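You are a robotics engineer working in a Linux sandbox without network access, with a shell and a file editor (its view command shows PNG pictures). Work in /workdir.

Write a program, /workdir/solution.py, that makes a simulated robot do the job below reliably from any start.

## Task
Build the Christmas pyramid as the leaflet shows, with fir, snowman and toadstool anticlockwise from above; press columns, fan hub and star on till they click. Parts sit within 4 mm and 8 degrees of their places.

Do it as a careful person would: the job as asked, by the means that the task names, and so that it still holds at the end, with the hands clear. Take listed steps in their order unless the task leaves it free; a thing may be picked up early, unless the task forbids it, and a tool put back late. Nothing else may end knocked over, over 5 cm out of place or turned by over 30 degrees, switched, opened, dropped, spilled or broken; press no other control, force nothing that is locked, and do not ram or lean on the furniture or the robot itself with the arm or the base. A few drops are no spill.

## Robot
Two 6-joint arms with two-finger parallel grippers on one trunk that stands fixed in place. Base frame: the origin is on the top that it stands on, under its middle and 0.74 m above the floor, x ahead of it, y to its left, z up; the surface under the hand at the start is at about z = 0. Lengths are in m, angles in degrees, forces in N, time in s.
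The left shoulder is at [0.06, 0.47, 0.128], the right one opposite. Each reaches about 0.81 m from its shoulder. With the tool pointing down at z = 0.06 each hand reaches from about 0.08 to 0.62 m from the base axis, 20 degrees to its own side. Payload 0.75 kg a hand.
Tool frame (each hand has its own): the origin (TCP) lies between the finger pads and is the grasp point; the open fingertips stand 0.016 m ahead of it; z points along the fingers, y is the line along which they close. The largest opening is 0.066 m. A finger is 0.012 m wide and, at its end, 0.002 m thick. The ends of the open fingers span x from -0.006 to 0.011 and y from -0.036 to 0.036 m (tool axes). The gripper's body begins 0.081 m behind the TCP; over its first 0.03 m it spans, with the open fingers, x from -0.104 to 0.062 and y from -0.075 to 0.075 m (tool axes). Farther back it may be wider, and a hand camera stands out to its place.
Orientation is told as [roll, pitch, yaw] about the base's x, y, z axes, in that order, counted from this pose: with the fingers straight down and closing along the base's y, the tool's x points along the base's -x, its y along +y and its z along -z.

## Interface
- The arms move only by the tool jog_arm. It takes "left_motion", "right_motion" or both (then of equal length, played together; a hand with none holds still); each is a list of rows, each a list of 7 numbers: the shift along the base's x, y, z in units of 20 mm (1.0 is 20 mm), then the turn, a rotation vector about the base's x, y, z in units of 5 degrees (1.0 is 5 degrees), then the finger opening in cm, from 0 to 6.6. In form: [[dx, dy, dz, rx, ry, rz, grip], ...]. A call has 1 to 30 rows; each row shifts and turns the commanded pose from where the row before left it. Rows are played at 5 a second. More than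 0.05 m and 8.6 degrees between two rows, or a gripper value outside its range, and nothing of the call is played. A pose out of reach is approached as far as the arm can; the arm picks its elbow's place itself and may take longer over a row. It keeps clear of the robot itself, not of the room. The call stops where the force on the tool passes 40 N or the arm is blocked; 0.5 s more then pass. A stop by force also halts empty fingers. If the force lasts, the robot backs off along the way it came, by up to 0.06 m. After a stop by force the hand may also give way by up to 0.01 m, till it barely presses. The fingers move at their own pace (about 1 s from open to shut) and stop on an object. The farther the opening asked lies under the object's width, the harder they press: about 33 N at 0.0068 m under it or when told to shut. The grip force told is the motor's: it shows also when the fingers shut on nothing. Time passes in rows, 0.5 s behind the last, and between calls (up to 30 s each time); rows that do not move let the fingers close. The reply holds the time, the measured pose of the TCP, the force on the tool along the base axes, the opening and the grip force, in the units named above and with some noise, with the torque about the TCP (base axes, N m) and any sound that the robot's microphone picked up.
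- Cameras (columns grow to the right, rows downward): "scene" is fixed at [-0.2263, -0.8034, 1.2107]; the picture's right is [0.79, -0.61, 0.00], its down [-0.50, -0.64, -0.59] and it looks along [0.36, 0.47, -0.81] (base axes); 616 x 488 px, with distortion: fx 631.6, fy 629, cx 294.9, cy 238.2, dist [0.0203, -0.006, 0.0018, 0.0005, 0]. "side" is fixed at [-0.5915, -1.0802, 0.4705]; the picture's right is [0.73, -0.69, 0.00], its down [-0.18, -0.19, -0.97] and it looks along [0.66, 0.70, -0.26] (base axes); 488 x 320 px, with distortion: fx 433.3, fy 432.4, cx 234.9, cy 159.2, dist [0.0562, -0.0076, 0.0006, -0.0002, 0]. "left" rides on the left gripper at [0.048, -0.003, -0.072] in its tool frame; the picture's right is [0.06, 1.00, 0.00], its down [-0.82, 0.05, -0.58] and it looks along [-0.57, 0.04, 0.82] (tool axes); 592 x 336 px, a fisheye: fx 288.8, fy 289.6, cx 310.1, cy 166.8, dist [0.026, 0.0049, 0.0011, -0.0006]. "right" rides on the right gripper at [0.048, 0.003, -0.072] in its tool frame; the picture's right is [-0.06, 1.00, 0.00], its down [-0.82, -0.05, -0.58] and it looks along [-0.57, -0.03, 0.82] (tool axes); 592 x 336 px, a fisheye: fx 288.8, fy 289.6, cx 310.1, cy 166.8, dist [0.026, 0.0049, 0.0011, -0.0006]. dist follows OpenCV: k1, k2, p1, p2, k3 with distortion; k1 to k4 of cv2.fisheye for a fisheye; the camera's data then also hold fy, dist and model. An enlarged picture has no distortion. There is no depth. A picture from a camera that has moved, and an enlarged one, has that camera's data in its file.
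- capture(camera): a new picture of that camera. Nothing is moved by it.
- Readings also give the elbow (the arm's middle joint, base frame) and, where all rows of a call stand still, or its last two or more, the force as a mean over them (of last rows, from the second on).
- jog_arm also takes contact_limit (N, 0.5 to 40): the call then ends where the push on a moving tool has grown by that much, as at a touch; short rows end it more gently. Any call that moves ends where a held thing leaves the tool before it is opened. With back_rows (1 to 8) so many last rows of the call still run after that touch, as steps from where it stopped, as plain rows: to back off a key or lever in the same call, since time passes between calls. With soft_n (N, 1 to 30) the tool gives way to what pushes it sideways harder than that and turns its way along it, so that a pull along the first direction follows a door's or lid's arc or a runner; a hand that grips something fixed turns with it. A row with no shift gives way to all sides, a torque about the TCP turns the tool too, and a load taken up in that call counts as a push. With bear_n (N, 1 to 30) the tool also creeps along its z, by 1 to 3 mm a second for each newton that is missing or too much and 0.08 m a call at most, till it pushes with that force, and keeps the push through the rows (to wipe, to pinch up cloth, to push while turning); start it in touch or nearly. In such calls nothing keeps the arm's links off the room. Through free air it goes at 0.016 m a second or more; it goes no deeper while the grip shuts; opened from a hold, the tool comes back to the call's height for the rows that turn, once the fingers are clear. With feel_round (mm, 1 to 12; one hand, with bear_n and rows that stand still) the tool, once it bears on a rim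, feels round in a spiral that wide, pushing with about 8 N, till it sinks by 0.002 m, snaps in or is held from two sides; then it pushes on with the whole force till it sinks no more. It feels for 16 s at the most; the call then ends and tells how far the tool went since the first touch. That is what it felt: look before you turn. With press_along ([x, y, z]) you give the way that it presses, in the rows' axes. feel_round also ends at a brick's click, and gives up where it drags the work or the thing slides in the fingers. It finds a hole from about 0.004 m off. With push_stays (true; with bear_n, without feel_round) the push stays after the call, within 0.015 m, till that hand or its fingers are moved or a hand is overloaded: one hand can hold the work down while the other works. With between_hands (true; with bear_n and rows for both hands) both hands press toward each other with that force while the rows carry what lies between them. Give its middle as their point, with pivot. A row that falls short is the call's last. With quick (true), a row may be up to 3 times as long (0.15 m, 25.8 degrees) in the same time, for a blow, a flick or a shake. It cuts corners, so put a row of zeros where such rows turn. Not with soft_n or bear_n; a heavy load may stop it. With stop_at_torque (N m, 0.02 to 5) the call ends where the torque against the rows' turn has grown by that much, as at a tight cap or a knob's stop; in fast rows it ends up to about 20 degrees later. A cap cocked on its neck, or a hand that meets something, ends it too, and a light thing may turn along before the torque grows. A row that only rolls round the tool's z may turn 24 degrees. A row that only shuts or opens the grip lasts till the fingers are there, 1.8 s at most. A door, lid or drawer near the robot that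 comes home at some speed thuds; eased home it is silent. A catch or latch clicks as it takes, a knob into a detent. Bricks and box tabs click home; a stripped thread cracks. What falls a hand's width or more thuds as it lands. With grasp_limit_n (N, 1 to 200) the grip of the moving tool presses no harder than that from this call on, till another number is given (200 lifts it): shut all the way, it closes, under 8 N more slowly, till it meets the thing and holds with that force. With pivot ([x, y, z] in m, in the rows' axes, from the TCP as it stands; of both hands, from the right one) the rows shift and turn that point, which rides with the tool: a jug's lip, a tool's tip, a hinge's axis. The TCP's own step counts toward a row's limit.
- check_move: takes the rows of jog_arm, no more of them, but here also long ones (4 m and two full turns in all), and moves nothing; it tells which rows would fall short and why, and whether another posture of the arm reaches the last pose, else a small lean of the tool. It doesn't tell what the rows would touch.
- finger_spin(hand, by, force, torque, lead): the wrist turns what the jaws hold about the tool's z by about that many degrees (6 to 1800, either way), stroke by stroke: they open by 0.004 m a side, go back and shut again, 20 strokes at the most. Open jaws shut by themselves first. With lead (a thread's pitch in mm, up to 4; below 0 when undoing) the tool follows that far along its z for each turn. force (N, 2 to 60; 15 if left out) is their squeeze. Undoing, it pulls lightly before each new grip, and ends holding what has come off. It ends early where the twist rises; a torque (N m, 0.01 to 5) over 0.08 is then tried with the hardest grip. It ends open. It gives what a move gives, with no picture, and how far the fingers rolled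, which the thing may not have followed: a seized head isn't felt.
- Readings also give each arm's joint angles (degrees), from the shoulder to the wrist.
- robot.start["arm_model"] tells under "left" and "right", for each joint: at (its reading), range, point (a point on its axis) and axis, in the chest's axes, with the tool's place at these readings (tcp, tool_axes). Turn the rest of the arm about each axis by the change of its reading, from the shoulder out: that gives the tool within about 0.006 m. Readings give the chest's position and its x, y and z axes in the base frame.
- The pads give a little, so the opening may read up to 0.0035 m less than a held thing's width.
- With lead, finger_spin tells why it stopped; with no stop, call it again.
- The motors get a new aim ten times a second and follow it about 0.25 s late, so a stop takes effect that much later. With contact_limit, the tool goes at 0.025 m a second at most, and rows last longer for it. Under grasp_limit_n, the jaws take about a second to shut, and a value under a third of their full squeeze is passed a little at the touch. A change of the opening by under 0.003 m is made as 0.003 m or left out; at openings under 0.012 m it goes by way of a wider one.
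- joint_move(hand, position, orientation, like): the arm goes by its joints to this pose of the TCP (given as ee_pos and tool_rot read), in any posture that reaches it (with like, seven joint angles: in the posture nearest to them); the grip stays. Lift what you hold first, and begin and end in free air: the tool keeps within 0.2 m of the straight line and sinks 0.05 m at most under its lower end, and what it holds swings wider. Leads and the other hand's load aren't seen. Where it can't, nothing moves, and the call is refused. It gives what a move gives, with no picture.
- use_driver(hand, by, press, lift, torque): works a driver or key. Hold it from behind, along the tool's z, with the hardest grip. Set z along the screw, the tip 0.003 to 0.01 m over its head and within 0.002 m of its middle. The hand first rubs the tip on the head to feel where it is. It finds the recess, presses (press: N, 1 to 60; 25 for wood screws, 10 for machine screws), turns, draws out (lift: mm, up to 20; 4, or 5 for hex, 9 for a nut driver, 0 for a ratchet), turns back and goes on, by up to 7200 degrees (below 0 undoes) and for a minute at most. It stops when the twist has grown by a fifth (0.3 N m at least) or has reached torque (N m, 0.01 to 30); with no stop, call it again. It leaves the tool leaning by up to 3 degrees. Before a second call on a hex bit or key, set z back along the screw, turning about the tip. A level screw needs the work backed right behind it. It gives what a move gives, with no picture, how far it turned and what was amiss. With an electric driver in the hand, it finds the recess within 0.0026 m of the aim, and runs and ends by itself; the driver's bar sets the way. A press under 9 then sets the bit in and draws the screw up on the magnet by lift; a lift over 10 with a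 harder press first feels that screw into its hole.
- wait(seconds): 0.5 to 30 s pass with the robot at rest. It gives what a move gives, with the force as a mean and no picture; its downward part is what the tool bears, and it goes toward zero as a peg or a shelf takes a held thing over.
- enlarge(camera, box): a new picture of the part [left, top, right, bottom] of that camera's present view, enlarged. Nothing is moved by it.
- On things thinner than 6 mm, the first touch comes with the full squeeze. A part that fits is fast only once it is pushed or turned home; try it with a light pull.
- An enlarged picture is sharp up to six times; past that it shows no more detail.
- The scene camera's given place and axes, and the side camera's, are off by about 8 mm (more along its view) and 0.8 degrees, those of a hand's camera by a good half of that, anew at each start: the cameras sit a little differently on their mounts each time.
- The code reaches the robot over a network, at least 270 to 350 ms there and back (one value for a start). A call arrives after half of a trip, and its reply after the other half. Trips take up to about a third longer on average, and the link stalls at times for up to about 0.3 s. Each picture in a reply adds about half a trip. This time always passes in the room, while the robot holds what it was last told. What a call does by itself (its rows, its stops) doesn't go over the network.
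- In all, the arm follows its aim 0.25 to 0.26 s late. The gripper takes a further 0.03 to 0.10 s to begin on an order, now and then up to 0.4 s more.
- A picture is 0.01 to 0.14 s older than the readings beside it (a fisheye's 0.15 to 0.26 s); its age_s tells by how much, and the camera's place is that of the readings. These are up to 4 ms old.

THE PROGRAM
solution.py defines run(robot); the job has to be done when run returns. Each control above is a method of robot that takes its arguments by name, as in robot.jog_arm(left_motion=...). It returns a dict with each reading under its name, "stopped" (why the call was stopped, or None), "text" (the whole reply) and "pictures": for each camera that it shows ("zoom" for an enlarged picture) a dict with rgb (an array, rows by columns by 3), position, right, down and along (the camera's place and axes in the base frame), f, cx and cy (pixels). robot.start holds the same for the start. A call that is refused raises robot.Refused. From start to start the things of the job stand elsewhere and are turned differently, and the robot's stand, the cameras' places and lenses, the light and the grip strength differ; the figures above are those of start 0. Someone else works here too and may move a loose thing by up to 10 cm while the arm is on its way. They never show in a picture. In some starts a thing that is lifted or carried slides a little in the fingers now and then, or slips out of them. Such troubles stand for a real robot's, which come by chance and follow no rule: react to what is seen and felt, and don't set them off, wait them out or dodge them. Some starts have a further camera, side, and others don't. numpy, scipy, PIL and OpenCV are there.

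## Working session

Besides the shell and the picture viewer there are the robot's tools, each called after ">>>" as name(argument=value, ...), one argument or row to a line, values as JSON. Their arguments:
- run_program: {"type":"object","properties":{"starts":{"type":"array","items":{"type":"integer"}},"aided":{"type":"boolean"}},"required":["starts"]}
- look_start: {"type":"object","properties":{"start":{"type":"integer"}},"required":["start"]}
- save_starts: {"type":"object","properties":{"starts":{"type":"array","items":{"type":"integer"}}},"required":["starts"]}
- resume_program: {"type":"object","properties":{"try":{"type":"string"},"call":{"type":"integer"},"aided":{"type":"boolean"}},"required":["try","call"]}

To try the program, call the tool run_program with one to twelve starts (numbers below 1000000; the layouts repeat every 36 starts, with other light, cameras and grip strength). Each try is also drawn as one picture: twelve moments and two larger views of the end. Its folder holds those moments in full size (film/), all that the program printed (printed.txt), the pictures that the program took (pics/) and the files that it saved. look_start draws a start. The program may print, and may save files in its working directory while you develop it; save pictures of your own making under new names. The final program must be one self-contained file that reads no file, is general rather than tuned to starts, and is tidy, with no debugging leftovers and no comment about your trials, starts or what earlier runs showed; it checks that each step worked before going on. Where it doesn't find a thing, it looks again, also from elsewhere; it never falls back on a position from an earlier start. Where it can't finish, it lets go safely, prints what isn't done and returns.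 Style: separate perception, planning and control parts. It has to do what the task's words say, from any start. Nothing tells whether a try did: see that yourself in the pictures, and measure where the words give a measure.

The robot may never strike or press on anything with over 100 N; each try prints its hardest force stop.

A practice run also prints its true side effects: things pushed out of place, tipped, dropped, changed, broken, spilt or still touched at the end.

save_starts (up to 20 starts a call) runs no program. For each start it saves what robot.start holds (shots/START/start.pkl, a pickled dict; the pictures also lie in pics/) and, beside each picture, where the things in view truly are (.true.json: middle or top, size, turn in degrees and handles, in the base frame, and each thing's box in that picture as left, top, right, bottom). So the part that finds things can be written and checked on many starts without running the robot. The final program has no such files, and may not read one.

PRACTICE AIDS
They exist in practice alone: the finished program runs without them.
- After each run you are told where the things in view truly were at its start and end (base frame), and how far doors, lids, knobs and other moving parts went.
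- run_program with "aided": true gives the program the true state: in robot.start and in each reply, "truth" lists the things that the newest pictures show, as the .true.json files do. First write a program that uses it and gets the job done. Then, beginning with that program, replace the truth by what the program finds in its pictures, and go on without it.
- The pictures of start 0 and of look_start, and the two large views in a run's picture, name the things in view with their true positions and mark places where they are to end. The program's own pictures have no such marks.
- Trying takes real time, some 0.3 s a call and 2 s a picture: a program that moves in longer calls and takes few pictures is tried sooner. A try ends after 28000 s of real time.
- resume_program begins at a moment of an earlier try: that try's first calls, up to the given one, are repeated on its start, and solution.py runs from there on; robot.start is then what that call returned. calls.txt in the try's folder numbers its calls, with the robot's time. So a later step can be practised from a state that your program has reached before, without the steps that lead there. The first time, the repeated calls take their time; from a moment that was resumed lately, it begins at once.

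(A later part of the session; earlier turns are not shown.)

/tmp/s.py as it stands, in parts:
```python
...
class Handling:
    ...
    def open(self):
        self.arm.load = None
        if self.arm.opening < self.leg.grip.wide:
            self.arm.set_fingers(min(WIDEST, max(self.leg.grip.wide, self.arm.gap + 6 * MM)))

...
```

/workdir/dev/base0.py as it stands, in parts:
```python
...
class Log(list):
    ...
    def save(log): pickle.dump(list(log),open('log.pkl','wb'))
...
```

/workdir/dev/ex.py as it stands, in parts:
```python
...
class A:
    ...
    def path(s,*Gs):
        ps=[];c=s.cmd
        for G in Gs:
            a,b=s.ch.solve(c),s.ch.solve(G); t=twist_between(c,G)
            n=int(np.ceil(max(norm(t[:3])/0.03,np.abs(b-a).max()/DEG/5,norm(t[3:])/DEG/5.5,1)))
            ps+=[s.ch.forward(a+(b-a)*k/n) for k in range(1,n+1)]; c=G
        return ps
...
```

View /workdir/runs/037_start20/film.png

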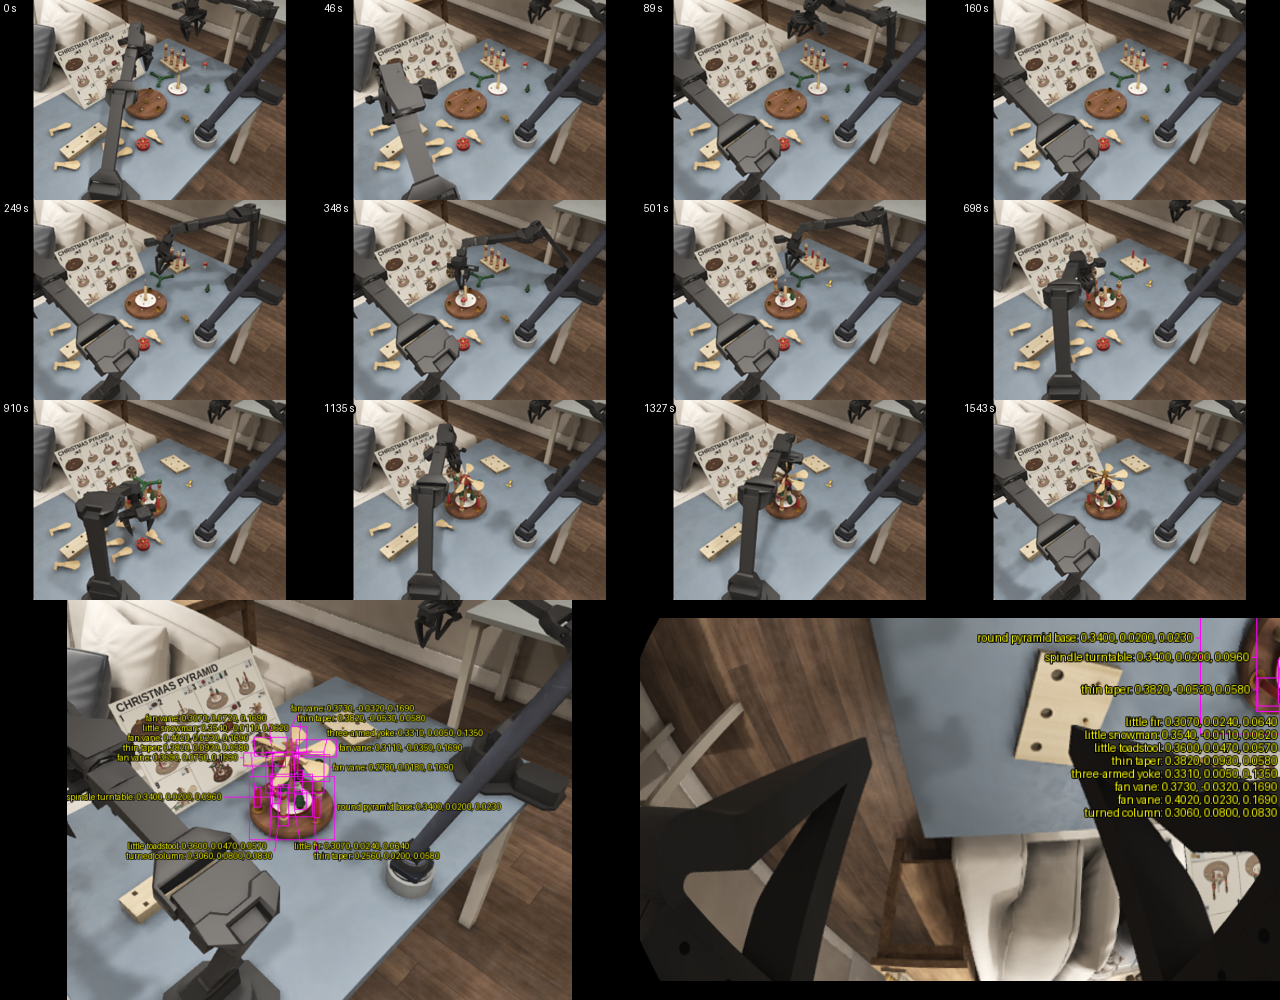

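```bash
cd /workdir; sed -n 2435,2782p solution.py; ls runs/037_start20/film; ls runs/037_start20/pics | tail -8
```

```text
Goal = namedtuple("Goal", "seat pose turn")


class Job:
    """Works through the leaflet, and takes stock after every setback."""

    MOST_MOVES, MOST_SETBACKS, MOST_SECONDS = 120, 20, 2450

    def __init__(self, robot):
        self.bench = Bench(robot)
        self.steps, self.handling = None, None
        self.early_moves, self.cleared_for = 9, None

    @property
    def step(self):
        """The first step of the leaflet that is not complete."""
        return next((step for step in self.steps if any(seat.part is None for seat in step)), [])

    def tell(self, news):
        print(f"{self.bench.clock:.0f} s: {news}.")

    def goals(self, seat):
        """The poses in which a part may be set on a seat."""
        pose = seat.pose
        if seat.kind in (TURNTABLE, HUB):
            towards = self.bench.arms[seat.kind is TURNTABLE].chain.shoulder - pose[:3, 3]
            return [upright(pose[:3, 3], np.arctan2(towards[1], towards[0]))]
        return list(pose @ turns_about_z(np.arange(12) * 15 * DEG if seat.kind is STAR else [0]))

    def holds(self, kind, poses, rise, without=(), close=True):
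        """For each arm, the ways to hold a part at these poses."""
        focus = [apply(pose, GRIPS[kind][0].point) for pose in poses] if close else ()
        return [Holds(arm, kind, poses, [self.bench.space(arm, without, focus)] * len(poses), rise)
                for arm in self.bench.arms]

    def endings(self, seats, without):
        """The goals on these seats, also with the fan turned first, and each arm's ways to reach them."""
        kind, rotor = seats[0].kind, self.bench.rotor
        can_turn = kind is VANE and seats[0].holder.part.fitted and not without
        goals, spaces = [], []
        for turn in np.array([0, 20, -20, 40, -40, 60, -60]) * DEG if can_turn else [0]:
            if turn:
                rotor.move_to(rotor.pose @ upright((0, 0, 0), turn))
            more = [Goal(seat, pose, turn) for seat in seats for pose in self.goals(seat)]
            focus = [apply(goal.pose, GRIPS[kind][0].point) for goal in more]
            goals += more
            spaces += [[self.bench.space(arm, without, focus) for arm in self.bench.arms]] * len(more)
            if turn:
                rotor.move_to(rotor.pose @ upright((0, 0, 0), -turn))
        ends = [Holds(arm, kind, [goal.pose for goal in goals], own, seats[0].rise).bar_rough()
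                for arm, own in zip(self.bench.arms, zip(*spaces))]
        for end in ends:
            end.costs += np.array([2.5 + abs(goal.turn) if goal.turn else 0 for goal in goals])[:, None, None]
        return goals, ends

    def plan(self, seats):
        """The best next leg, with its part and its goal: a seat, or a stop on the table."""
        kind, bench = seats[0].kind, self.bench
        astray = [part for part in bench.loose(kind) if norm((part.middle - bench.base.middle)[:2]) < 0.1][:1]
        goals, ends = self.endings(seats, astray)
        starts = {part: self.holds(kind, [part.pose], lift_of(kind), [part]) for part in astray or bench.loose(kind)}
        plans, stops = [], {}
        for pauses, part in product(range(3), starts):
            if min([plan[0] for plan in plans], default=np.inf) > 10 * pauses or not pauses:
                if pauses == 1:
                    poses = stopping_poses(part, bench.things, bench.stand)
                    stops[part] = poses, self.holds(kind, poses, LIFT, [part], close=False)
                leg = first_leg(starts[part], *[stops[part][1] for _ in range(pauses)], ends)
                if leg:
                    goal = Goal(None, stops[part][0][leg.goal], 0) if pauses else goals[leg.goal]
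                    plans.append((leg.cost + 5 * pauses, part, leg, goal))
        move = min(plans, key=lambda plan: plan[0])[1:] if plans else self.plan_righting(starts)
        if move is None:
            raise Setback(f"no {kind.name} can be brought to its place")
        return move

    def plan_righting(self, parts):
        """A leg that rolls one of these parts toward its usual rest, if it is a toppled vane; or None."""
        for vane in [part for part in parts if part.kind is VANE and has_toppled(part)]:
            def stops(rest):
                poses = free_poses(vane, rest, self.bench.things, self.bench.stand)
                return poses, self.holds(VANE, poses, LIFT, [vane], close=False)

            starts, turned, plans = self.holds(VANE, [vane.pose], LIFT, [vane]), stops(at_rest(VANE, vane.pose)), []
            for rank, release in enumerate(map(stops, righting_poses(vane))):
                for way in ([release], [turned, release]):
                    leg = first_leg(starts, *(holds for _, holds in way))
                    plans += [(leg.cost + rank + 5 * len(way), leg, way[0][0][leg.goal])] if leg else []
                if plans and min(plan[0] for plan in plans) < rank + 12:
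                    break
            if plans:
                _, leg, pose = min(plans, key=lambda plan: plan[0])
                return vane, leg, Goal(None, pose, 0)
        return None

    @contextmanager
    def rehearsal(self, step):
        """Pretend for a while that all steps before this one are done."""
        empty = [seat for earlier in self.steps[:self.steps.index(step)] for seat in earlier if seat.part is None]
        for seat in empty:
            self.fill(seat, Thing(seat.kind, seat.pose))
        yield
        for seat in empty[::-1]:
            self.clear(seat)

    def plan_ahead(self):
        """A leg to a better spot for a vane or star that could not be taken from beside the pyramid, or None."""
        bench = self.bench
        for step in self.steps[max(len(self.steps) - 2, self.steps.index(self.step) + 1):]:
            kind, gone = step[0].kind, [thing for thing in bench.things[2:] if thing.kind in GRIPS]
            gone = [thing for thing in gone if thing not in bench.base.family]
            with self.rehearsal(step):
                _, ends = self.endings(step, gone)
            for part in bench.loose(kind):
                with self.rehearsal(self.steps[-1]):
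                    direct = first_leg(self.holds(kind, [part.pose], LIFT, gone), ends)
                    if direct and direct.cost < 9:
                        continue
                    poses = stopping_poses(part, bench.things, bench.stand)
                    stops = self.holds(kind, poses, LIFT, [part], close=False)
                starts = self.holds(kind, [part.pose], LIFT, [part])
                leg = first_leg(starts, stops, ends) or (None if direct else first_leg(starts, stops, stops, ends))
                if leg and not (direct and direct.cost < leg.cost + 2):
                    return part, leg, Goal(None, poses[leg.goal], 0)
        return self.plan_righting(bench.loose(VANE))

    def next_move(self):
        """The part to take next, with its leg and its goal."""
        seats = [seat for seat in self.step if seat.part is None]
        for seat, part in product(seats, self.bench.loose(seats[0].kind)):
            if seat.catches(part):
                holds = [each.bar_rough() for each in self.holds(part.kind, [part.pose], 0.0, [part])]
                leg = first_leg(holds, holds)
                if leg:
                    return part, leg, Goal(seat, seat.pose, 0)
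        if self.steps.index(self.step) >= 2 and self.early_moves and self.cleared_for is not self.step:
            move = self.plan_ahead()
            if move:
                self.early_moves -= 1
                return move
            self.cleared_for = self.step
        if seats[0].kind is not VANE:
            seats = [max(seats, key=lambda seat: norm(seat.pose[:3, 3] - self.bench.arms[1].chain.shoulder))]
        return self.plan(seats)

    def turn_fan(self, hub, angle):
        rotor = self.bench.rotor
        angles, plans = angle * np.array([1, 0.75, 0.5, 0.3]), []
        for vane in hub.fitted:
            poses = rotor.pose @ turns_about_z(angles) @ inverse(rotor.pose) @ vane.pose
            ends = [end.bar_rough() for end in self.holds(VANE, poses, 0.0, rotor.family)]
            for end in ends:
                end.costs += np.array([0, 4, 8, 12])[:, None, None]
            leg = first_leg(self.holds(VANE, [vane.pose], 0.0, [vane]), ends)
            plans += [(leg, vane)] if leg else []
        if not plans:
            raise Setback("the fan cannot be turned")
        leg, vane = min(plans, key=lambda plan: plan[0].cost)
        self.handling = Handling(self.bench, vane, leg)
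        self.handling.swing(rotor, angles[leg.goal])
        self.handling = None
        if not self.bench.confirm(hub, self.bench.look_at(hub)):
            raise Setback("the fan is not as it was left")

    def advance(self):
        """Bring one part to a seat of the present step, or nearer to it."""
        part, leg, goal = self.next_move()
        if goal.turn:
            self.turn_fan(goal.seat.holder.part, goal.turn)
            return
        self.tell(f"{leg.arm.side} arm {'fits' if goal.seat else 'moves'} the {part.kind.name}")
        self.handling = Handling(self.bench, part, leg)
        if goal.seat is None:
            may_roll = part.kind is VANE and has_toppled(part)
            self.handling.take()
            self.handling.put_down(goal.pose)
            self.handling = None
            if may_roll:
                self.recover()
            return
        if goal.seat.catches(part):
            goal.seat.shoves += 1
            self.handling.shove(goal.seat)
        else:
            self.handling.take()
            self.handling.fit(goal.seat)
        self.inspect(part, goal.seat)

    def fill(self, seat, part):
        seat.spin_to(part.pose)
        part.pose, seat.part = seat.pose, part
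        seat.holder.part.fitted.append(part)
        self.bench.things += [] if part in self.bench.things else [part]

    def clear(self, seat):
        seat.holder.part.fitted.remove(seat.part)
        self.bench.things.remove(seat.part)
        seat.part = None

    def examine(self, seat, things, slack=1.0):
        """Look at a seat from up to three sides, till a part is seen to be home there; returns what is seen."""
        views, subject = [], seat.part or Thing(seat.kind, seat.pose)
        for _ in range(3):
            views.append(self.bench.look_at(subject, views))
            self.bench.confirm(seat.holder.part, views[-1])
            seen = seat.occupant(views, things)
            if seen and seat.holds_home(seen, slack):
                break
        return seen, views[-1]

    def inspect(self, part, seat):
        """Look whether a part that was let go is home in its seat, and where the pyramid now stands."""
        self.fill(seat, part)
        try:
            seen, view = self.examine(seat, self.bench.things)
            if not (seen and seat.holds_home(seen)):
                raise Setback(f"the {part.kind.name} is not seen to be home")
        except Setback:
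            if not seat.fast:
                seat.holder.part.fitted.remove(part)
                seat.part = None
            raise
        seat.spin_to(seen.pose)
        part.pose, self.handling = seat.pose, None
        if part.kind in (TURNTABLE, HUB):
            self.bench.confirm(part, view)

    def review(self, step, views):
        """See anew which seats of a step are filled; returns the parts that sit there but are not home."""
        bench, holder = self.bench, step[0].holder.part
        close = []
        for _ in range(2):
            close.append(bench.look_at(holder, close))
            bench.confirm(holder, close[-1])
        former = [seat for seat in step if seat.part and not seat.fast]
        for seat in former:
            self.clear(seat)
        if step[0].kind is FIR:
            def filled(pose):
                holder.move_to(pose)
                return sum(seat.occupant(close, bench.base.family) is not None for seat in step)

            holder.move_to(max(holder.pose @ turns_about_z(holder.kind.turns), key=filled))
        astray = []
        for seat in [seat for seat in step if seat.part is None]:
            slack = 1.5 if seat in former else 1.0
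            seen = seat.occupant(views + close, bench.base.family)
            if (seen or seat in former) and not (seen and seat.holds_home(seen, slack)):
                seen = self.examine(seat, bench.base.family, slack)[0]
            if seen and seat.holds_home(seen, slack):
                self.fill(seat, seen)
            elif seen:
                astray.append(seen)
        return astray

    def list_parts(self, views, astray=()):
        """Find the loose parts, looking from more sides while some are missing."""
        for slant in np.array([42, 14]) * DEG:
            if self.bench.list_loose(views, astray):
                return
            views = self.bench.survey_anew(slant) + views
        self.bench.list_loose(views, astray)

    def set_aside(self):
        """Put the part that is still in a hand down on a free spot of the table."""
        handling, bench = self.handling, self.bench
        bench.floor = 0.0
        bench.take_turn(handling.arm)
        handling.part.pose = handling.arm.tool @ handling.arm.load.pose
        poses = stopping_poses(handling.part, bench.things, bench.stand)
        leg = leg_down(Holds(handling.arm, handling.kind, poses, [bench.space(handling.arm)] * len(poses), LIFT),
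                       handling.leg.grip)
        if leg is None:
            raise Setback(f"there is no spot to put the {handling.kind.name} down")
        handling.leg = leg
        handling.put_down(poses[leg.goal])

    def withdraw(self):
        """Break off what a hand was doing, and take it out of the way."""
        arm = self.bench.working
        if self.handling:
            self.handling.break_off()
        if arm:
            self.bench.park(arm)
        for arm in self.bench.arms:
            if not arm.in_charge:
                arm.take_over()

    def prepare(self):
        views = self.bench.get_ready()
        self.steps = leaflet_steps(self.bench.base)
        self.list_parts(views)

    def recover(self):
        self.withdraw()
        views = self.bench.survey_anew(SURVEY_SLANT)
        self.list_parts(views, self.review(self.step, views) if self.step else [])
        if self.handling and self.handling.arm.load:
            self.set_aside()
        self.handling, self.cleared_for = None, None

    def run(self):
        setbacks, troubled = 0, False
        for _ in range(self.MOST_MOVES):
            try:
                if self.bench.clock > self.MOST_SECONDS:
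                    break
                if self.steps is None:
                    self.prepare()
                elif troubled:
                    self.recover()
                elif self.step:
                    self.advance()
                else:
                    break
                troubled = False
            except (Setback, ValueError) as setback:
                self.tell(f"{setback}; taking stock")
                setbacks, troubled = setbacks + 1, True
                if setbacks > self.MOST_SETBACKS:
                    break
        self.finish()

    def finish(self):
        """Leave the hands empty and clear, and tell what is not done."""
        handling = self.handling
        if handling and handling.arm.load:
            with suppress(Setback, ValueError):
                self.set_aside()
        if handling and handling.arm.load:
            with suppress(Setback, ValueError):
                handling.feel_down(handling.arm.tool[2, 3] - 0.02)
        try:
            if handling:
                handling.open()
            self.withdraw()
        except (Setback, ValueError) as setback:
            print(f"While stopping: {setback}.")
        undone = [seat.kind.name for step in self.steps or [] for seat in step if seat.part is None]
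        if self.steps is None or undone:
            print("Not fitted:", ", ".join(undone) or "any part")
        else:
            print("The pyramid is built.")


def run(robot):
    Job(robot).run()
00_0s.png
01_46s.png
02_89s.png
03_160s.png
04_249s.png
05_348s.png
06_501s.png
07_698s.png
08_910s.png
09_1135s.png
10_1327s.png
11_1543s.png
655_zoom.json
655_zoom.png
658_zoom.json
658_zoom.png
660_zoom.json
660_zoom.png
670_zoom.json
670_zoom.png
```

```bash
cd /workdir; cat > /tmp/mont.py <<'E'
import glob, os, re
from PIL import Image, ImageDraw
starts=[126,124,20,21,22,23,24,25,26,27,28,29]
W,H=420,330
M=Image.new('RGB',(W*4,H*3)); N=Image.new('RGB',(W*4,H*3))
for i,s in enumerate(starts):
    d=f'runs/037_start{s}'
    p=sorted(glob.glob(d+'/pics/*.png'), key=lambda f:int(os.path.basename(f).split('_')[0]))[-1]
    im=Image.open(p).convert('RGB'); print(s,p,im.size)
    im.thumbnail((W,H)); M.paste(im,((i%4)*W,(i//4)*H)); ImageDraw.Draw(M).text(((i%4)*W+4,(i//4)*H+4),str(s),fill=(255,255,0))
    f=sorted(glob.glob(d+'/film/*.png'))[-1]
    im=Image.open(f).convert('RGB'); im.thumbnail((W,H)); N.paste(im,((i%4)*W,(i//4)*H)); ImageDraw.Draw(N).text(((i%4)*W+4,(i//4)*H+4),str(s),fill=(255,255,0))
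M.save('/tmp/last_views.png'); N.save('/tmp/end_views.png')
E
python3 /tmp/mont.py; for s in 126 124 20 21 22 23 24 25 26 27 28 29; do echo "== $s"; grep -n "taking stock" runs/037_start$s/printed.txt; done; head -5 runs/037_start20/calls.txt; grep -ci "click" runs/037_start*/calls.txt; grep -ci "thud" runs/037_start*/calls.txt
```

```text
126 runs/037_start126/pics/864_zoom.png (592, 592)
124 runs/037_start124/pics/861_zoom.png (592, 592)
20 runs/037_start20/pics/670_zoom.png (592, 592)
21 runs/037_start21/pics/607_zoom.png (592, 592)
22 runs/037_start22/pics/725_zoom.png (592, 592)
23 runs/037_start23/pics/604_zoom.png (592, 592)
24 runs/037_start24/pics/993_zoom.png (592, 592)
25 runs/037_start25/pics/658_zoom.png (592, 592)
26 runs/037_start26/pics/857_zoom.png (592, 592)
27 runs/037_start27/pics/921_zoom.png (592, 592)
28 runs/037_start28/pics/730_zoom.png (592, 592)
29 runs/037_start29/pics/801_zoom.png (592, 592)
== 126
23:1456 s: the left arm finds no way with the vane; taking stock.
== 124
3:299 s: the toadstool sits badly in the fingers; taking stock.
28:1898 s: the star is not seen to be home; taking stock.
== 20
23:1419 s: the star is not seen to be home; taking stock.
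== 21
== 22
== 23
== 24
5:372 s: the toadstool is not where it was; taking stock.
23:1605 s: the vane is not seen to be home; taking stock.
27:1843 s: the vane is not seen to be home; taking stock.
31:2069 s: the left arm finds no way with the star; taking stock.
33:2154 s: the left arm finds no way with the star; taking stock.
== 25
== 26
2:228 s: the turntable is not where it was; taking stock.
25:1622 s: the vane is not seen to be home; taking stock.
27:1762 s: the vane is not seen to be home; taking stock.
== 27
24:1536 s: the vane is not where it was; taking stock.
29:1846 s: the left arm finds no way with the star; taking stock.
31:2034 s: the star is not seen to be home; taking stock.
== 28
2:216 s: the turntable is not where it was; taking stock.
4:315 s: the turntable has been moved; taking stock.
== 29
3:303 s: the toadstool is not where it was; taking stock.
28:1631 s: the left arm finds no way with the vane; taking stock.
1 0.9 s joint_move
2 7.7 s jog_arm
3 13.9 s jog_arm
4 14.9 s joint_move
5 18.6 s jog_arm
runs/037_start124/calls.txt:0
runs/037_start126/calls.txt:0
runs/037_start20/calls.txt:0
runs/037_start21/calls.txt:0
runs/037_start22/calls.txt:0
runs/037_start23/calls.txt:0
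runs/037_start24/calls.txt:0
runs/037_start25/calls.txt:0
runs/037_start26/calls.txt:0
runs/037_start27/calls.txt:0
runs/037_start28/calls.txt:0
runs/037_start29/calls.txt:0
runs/037_start124/calls.txt:0
runs/037_start126/calls.txt:0
runs/037_start20/calls.txt:0
runs/037_start21/calls.txt:0
runs/037_start22/calls.txt:0
runs/037_start23/calls.txt:0
runs/037_start24/calls.txt:0
runs/037_start25/calls.txt:0
runs/037_start26/calls.txt:0
runs/037_start27/calls.txt:0
runs/037_start28/calls.txt:0
runs/037_start29/calls.txt:0
```

View /tmp/last_views.png

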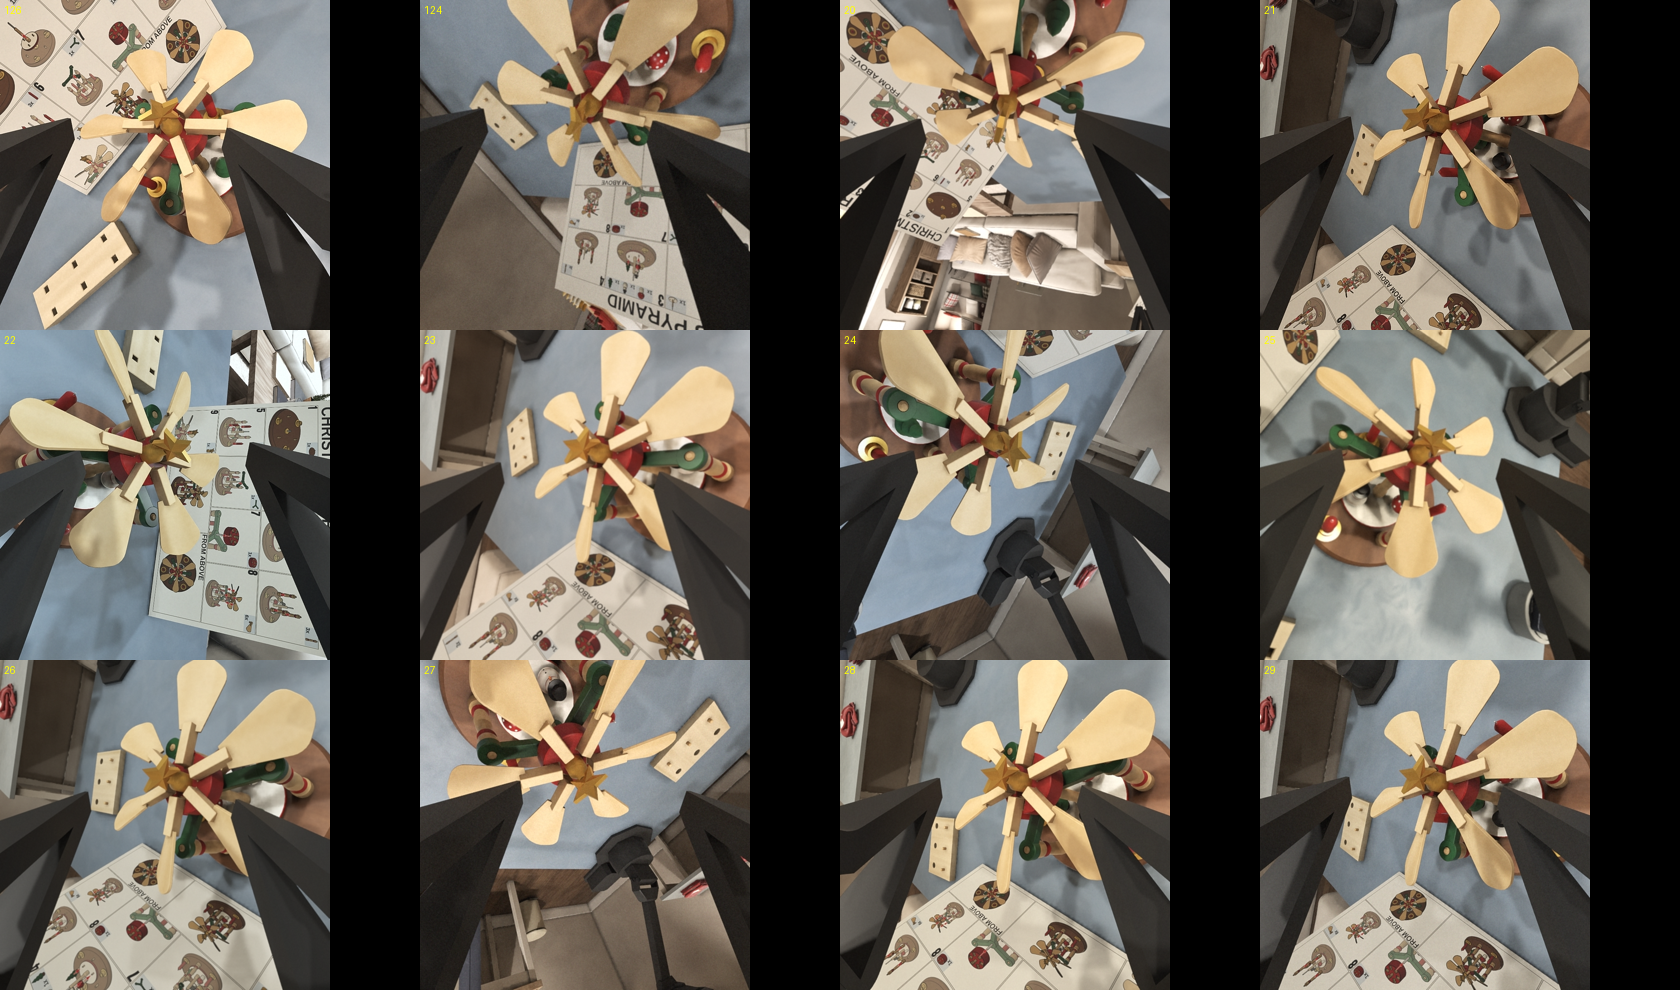

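View /tmp/end_views.png

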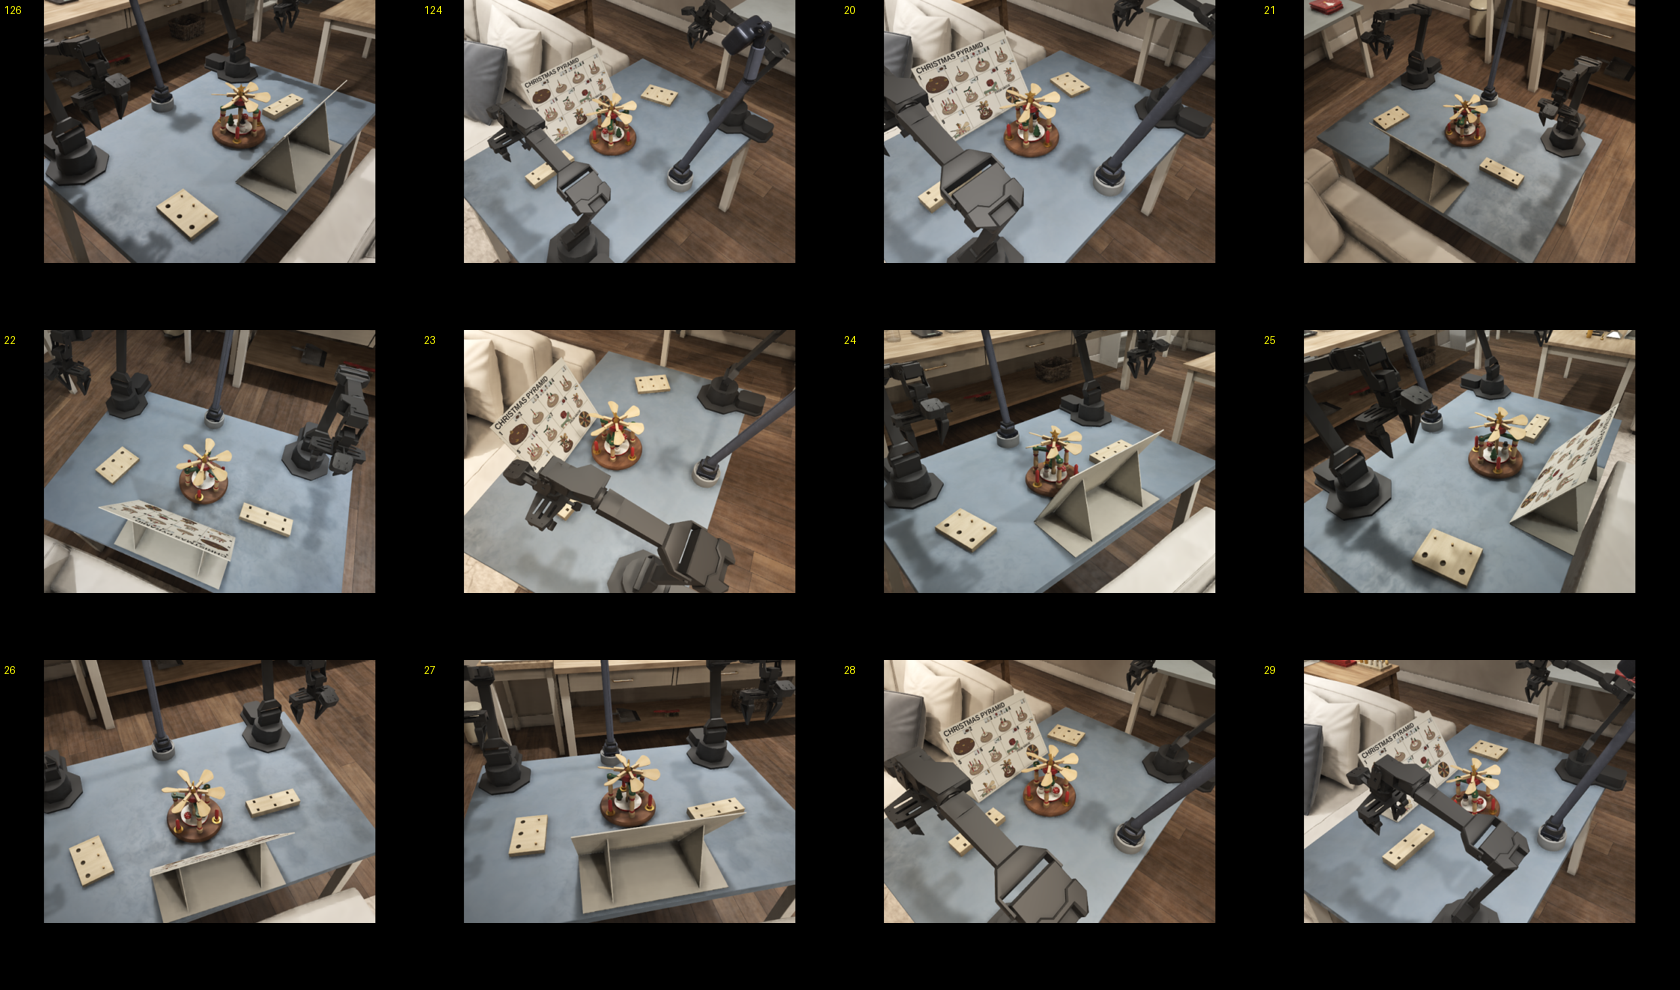

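```bash
cd /workdir; for s in 20 124 27; do echo "== $s"; tail -6 runs/037_start$s/printed.txt; done; for s in 24 26; do echo "== $s"; tail -16 runs/037_start$s/printed.txt; done
cat > /tmp/mont2.py <<'E'
import glob, os
from PIL import Image, ImageDraw
ev=[(20,1419),(124,1898),(27,2034),(24,1605),(24,1843),(26,1622),(26,1762),(124,299)]
W=330
M=Image.new('RGB',(W*4,W*4))
for i,(s,t) in enumerate(ev):
    d=f'runs/037_start{s}'
    times={int(l.split()[0]):float(l.split()[1]) for l in open(d+'/calls.txt') if l[0].isdigit()}
    ps=sorted(glob.glob(d+'/pics/*_zoom.png'), key=lambda f:int(os.path.basename(f).split('_')[0]))
    ps=[p for p in ps if times.get(int(os.path.basename(p).split('_')[0]),1e9)<=t+1]
    for j,p in enumerate([ps[-3],ps[-1]]):
        k=i*2+j
        im=Image.open(p).convert('RGB'); im.thumbnail((W,W)); M.paste(im,((k%4)*W,(k//4)*W))
        ImageDraw.Draw(M).text(((k%4)*W+4,(k//4)*W+4),f'{s} t={t} {os.path.basename(p)}',fill=(255,0,255))
M.save('/tmp/setbacks.png')
E
python3 /tmp/mont2.py; grep -n "class Handling" solution.py; grep -n -i "click" solution.py
```

```text
== 20
1260 s: left arm moves the vane.
1294 s: left arm fits the vane.
1339 s: right arm fits the star.
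1419 s: the star is not seen to be home; taking stock.
1505 s: right arm fits the star.
The pyramid is built.
== 124
1750 s: left arm moves the vane.
1778 s: left arm fits the vane.
1825 s: left arm fits the star.
1898 s: the star is not seen to be home; taking stock.
1984 s: left arm fits the star.
The pyramid is built.
== 27
1846 s: left arm fits the star.
1846 s: the left arm finds no way with the star; taking stock.
1926 s: left arm fits the star.
2034 s: the star is not seen to be home; taking stock.
2133 s: left arm fits the star.
The pyramid is built.
== 24
1446 s: left arm fits the vane.
1528 s: left arm fits the vane.
1605 s: the vane is not seen to be home; taking stock.
1701 s: right arm fits the vane.
1726 s: left arm moves the vane.
1772 s: left arm fits the vane.
1843 s: the vane is not seen to be home; taking stock.
1930 s: left arm moves the star.
2004 s: left arm fits the vane.
2069 s: left arm fits the star.
2069 s: the left arm finds no way with the star; taking stock.
2148 s: left arm fits the star.
2154 s: the left arm finds no way with the star; taking stock.
2227 s: left arm moves the star.
2267 s: left arm fits the star.
The pyramid is built.
== 26
912 s: left arm fits the taper.
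974 s: right arm fits the taper.
1035 s: right arm fits the taper.
1078 s: right arm fits the yoke.
1155 s: left arm fits the hub.
1228 s: left arm fits the vane.
1278 s: left arm fits the vane.
1336 s: left arm fits the vane.
1491 s: left arm fits the vane.
1544 s: left arm fits the vane.
1622 s: the vane is not seen to be home; taking stock.
1713 s: right arm fits the vane.
1762 s: the vane is not seen to be home; taking stock.
1885 s: left arm fits the vane.
1999 s: left arm fits the star.
The pyramid is built.
2102:class Handling:
1696:        self.opening, self.load, self.clicked = WIDEST, None, False
1731:        """Use one of the robot's controls, and note any click that is heard."""
1736:        self.clicked |= any(sound in reply["text"] for sound in ("snap", "click"))
2313:        """Set the part on or into its seat, and press it home if it clicks."""
2316:        arm.clicked = False
2356:        if seat.clicks:
2358:            seat.fast = self.arm.clicked
2368:        self.caught, self.arm.clicked = True, False
2373:        """Push harder and harder till the part clicks."""
2375:            if self.arm.clicked or self.height_over(seat.pose) < -8 * MM:
2390:    def __init__(self, kind, holder, place, depth, clicks=False, yaw=0.0):
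2392:        self.depth, self.clicks, self.fast, self.part = depth * MM, clicks, False, None
2412:        return self.fast if self.clicks else norm(off[:3]) < 2.8 * MM and norm(off[3:5]) < 5.5 * DEG
2425:    hub = Seat(HUB, turntable, (0, 0, 120), 15, clicks=True)
2428:            [Seat(COLUMN, ground, at, 12.5, clicks=True) for at in thirds(68.5, 24.3)],
2433:            [Seat(STAR, hub, (0, 0, 21), 9.8, clicks=True)]]
```

View /tmp/setbacks.png

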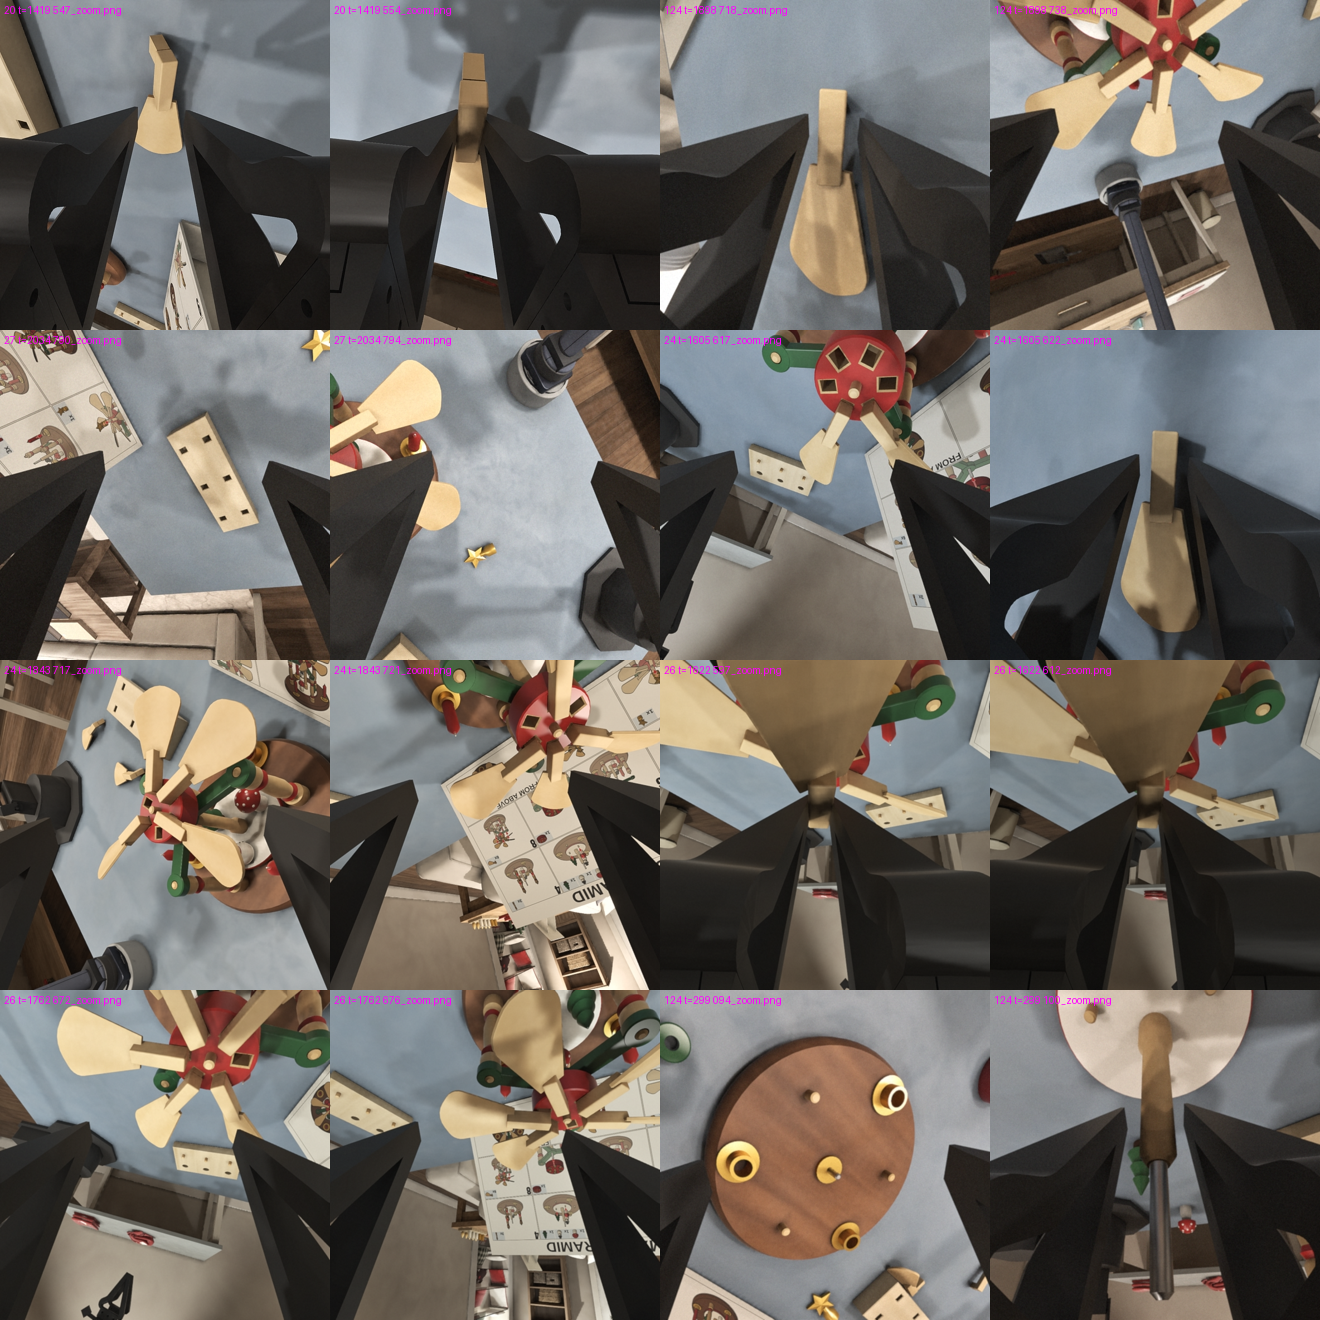

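```bash
cd /workdir; tail -2 runs/037_start20/calls.txt; cat runs/037_start20/pics/670_zoom.json | head -c 600; echo; ls runs/037_start20/pics/*.png | wc -l; grep -c enlarge runs/037_start20/calls.txt; grep -c capture runs/037_start20/calls.txt; awk '{print $4}' runs/037_start20/calls.txt | sort | uniq -c; ls runs/037_start20/pics/*.png | sed 's/.*_//' | sort | uniq -c; sed -n 2305,2385p solution.py
```

```text
612 1538.4 s enlarge
613 1542.9 s jog_arm
{"position": [0.2268, -0.0881, 0.325], "right": [-0.791, 0.571, -0.2197], "down": [0.1342, 0.5124, 0.8482], "along": [0.5969, 0.6415, -0.482], "f": 404.7, "cx": 293.8, "cy": 295.4, "age_s": 0.17}
150
146
0
    146 enlarge
    465 jog_arm
      2 joint_move
      1 left.png
      1 right.png
      1 scene.png
      1 side.png
    146 zoom.png
        rotor.move_to(rotor.pose @ upright((0, 0, 0), turn))
        arm.set_fingers(grip.wide)
        arm.glide(backed(arm.tool), 0.012)

    def height_over(self, goal):
        return (self.arm.tool @ self.arm.load.pose)[2, 3] - goal[2, 3]

    def fit(self, seat):
        """Set the part on or into its seat, and press it home if it clicks."""
        arm, grip = self.arm, self.leg.grip
        self.go_to(raised(self.leg.place, seat.rise))
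        arm.clicked = False
        for toward, across in TRIALS:
            self.check_hold()
            view = self.see_in_hand(seat.pose[:3, 3])
            if not self.bench.confirm(seat.holder.part, view, (self.kind.meshes, view.tool @ arm.load.pose)):
                raise Setback("the pyramid is not where it was")
            sight = unit((view.eye - seat.pose[:3, 3]) * [1, 1, 0])
            tool = shifted(self.tool_for(seat.pose), toward * sight + across * np.cross(EZ, sight))
            hover = raised(tool, seat.depth + HOVER)
            way = arm.chain.line(raised(hover, 0.013), hover)
            space, home = self.bench.space(arm, focus=[tool[:3, 3]]), arm.chain.solve(tool)
            if arm.chain.leeway(np.vstack([way, home])).min() < 0 or space.clearance(Hand(grip.width), home) < -1 * MM:
                raise Setback(f"the {self.kind.name} sits badly in the fingers")
            tip = apply(arm.load.pose, EZ * self.kind.verts[:, 2].min())
            arm.land(keep_sliding(space, Hand(grip.width), way), tip, np.array([0.8, 0.8, 2.0]) * MM, 5, 0.004)
            if self.sink(seat, tool):
                break
            arm.glide(raised(tool, seat.rise), 0.008)
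        else:
            raise Setback(f"the {self.kind.name} does not go into its place")
        self.push_home(seat)

    def sink(self, seat, tool):
        """Lower the part in short steps for as long as it follows; True if it got well in."""
        for left in np.r_[np.arange(seat.depth - 4.5 * MM, 2 * MM, -6 * MM), -1 * MM]:
            self.arm.glide(raised(tool, left), 0.003)
            before = np.inf
            for _ in range(3):
                height = self.height_over(seat.pose)
                if not left + 3 * MM < height < before - 1.5 * MM:
                    break
                self.arm.bear(5)
                before = height
            self.caught = self.height_over(seat.pose) < seat.snug
            if self.height_over(seat.pose) > left + 3 * MM:
                break
        return self.caught

    def push_home(self, seat):
        """Push a part that has entered its seat the rest of the way, and let go."""
        if seat.clicks:
            self.press(seat)
            seat.fast = self.arm.clicked
        else:
            for push in (8, 12):
                if self.height_over(seat.pose) > 2.2 * MM:
                    self.arm.bear(push)
        seat.spin_to(self.arm.tool @ self.arm.load.pose)
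        self.let_go()

    def shove(self, seat):
        """Take hold again of a part that sits too high in its seat, and push it home."""
        self.caught, self.arm.clicked = True, False
        self.grasp()
        self.push_home(seat)

    def press(self, seat):
        """Push harder and harder till the part clicks."""
        for push in (12, 18, 23, 28, 33, 37):
            if self.arm.clicked or self.height_over(seat.pose) < -8 * MM:
                return
            try:
                self.arm.bear(push)
            except Setback:
                return


# ----------------------------------------------------------------------------
# The job
# ----------------------------------------------------------------------------
```

```bash
cd /workdir; cat > /tmp/mont2.py <<'E'
import glob, os
from PIL import Image, ImageDraw
def sheet(ev,out,offs):
    W=300; n=len(offs)
    M=Image.new('RGB',(W*n,W*len(ev)))
    for i,(s,t) in enumerate(ev):
        d=f'runs/037_start{s}'
        ts=[float(l.split()[1]) for l in open(d+'/calls.txt') if 'enlarge' in l]
        ps=sorted(glob.glob(d+'/pics/*_zoom.png'), key=lambda f:int(os.path.basename(f).split('_')[0]))
        assert len(ts)==len(ps)
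        k=max(j for j,x in enumerate(ts) if x<=t+1)
        for j,o in enumerate(offs):
            m=min(k+o,len(ps)-1)
            im=Image.open(ps[m]).convert('RGB'); im.thumbnail((W,W)); M.paste(im,(j*W,i*W))
            ImageDraw.Draw(M).text((j*W+4,i*W+4),f'{s} t={ts[m]}',fill=(255,0,255))
    M.save(out)
sheet([(20,1419),(124,1898),(27,2034),(124,299)],'/tmp/setA.png',[-4,-3,-2,-1,0])
sheet([(24,1605),(24,1843),(26,1622),(26,1762)],'/tmp/setB.png',[-4,-3,-2,-1,0])
E
python3 /tmp/mont2.py
```

```text
(no output)
```

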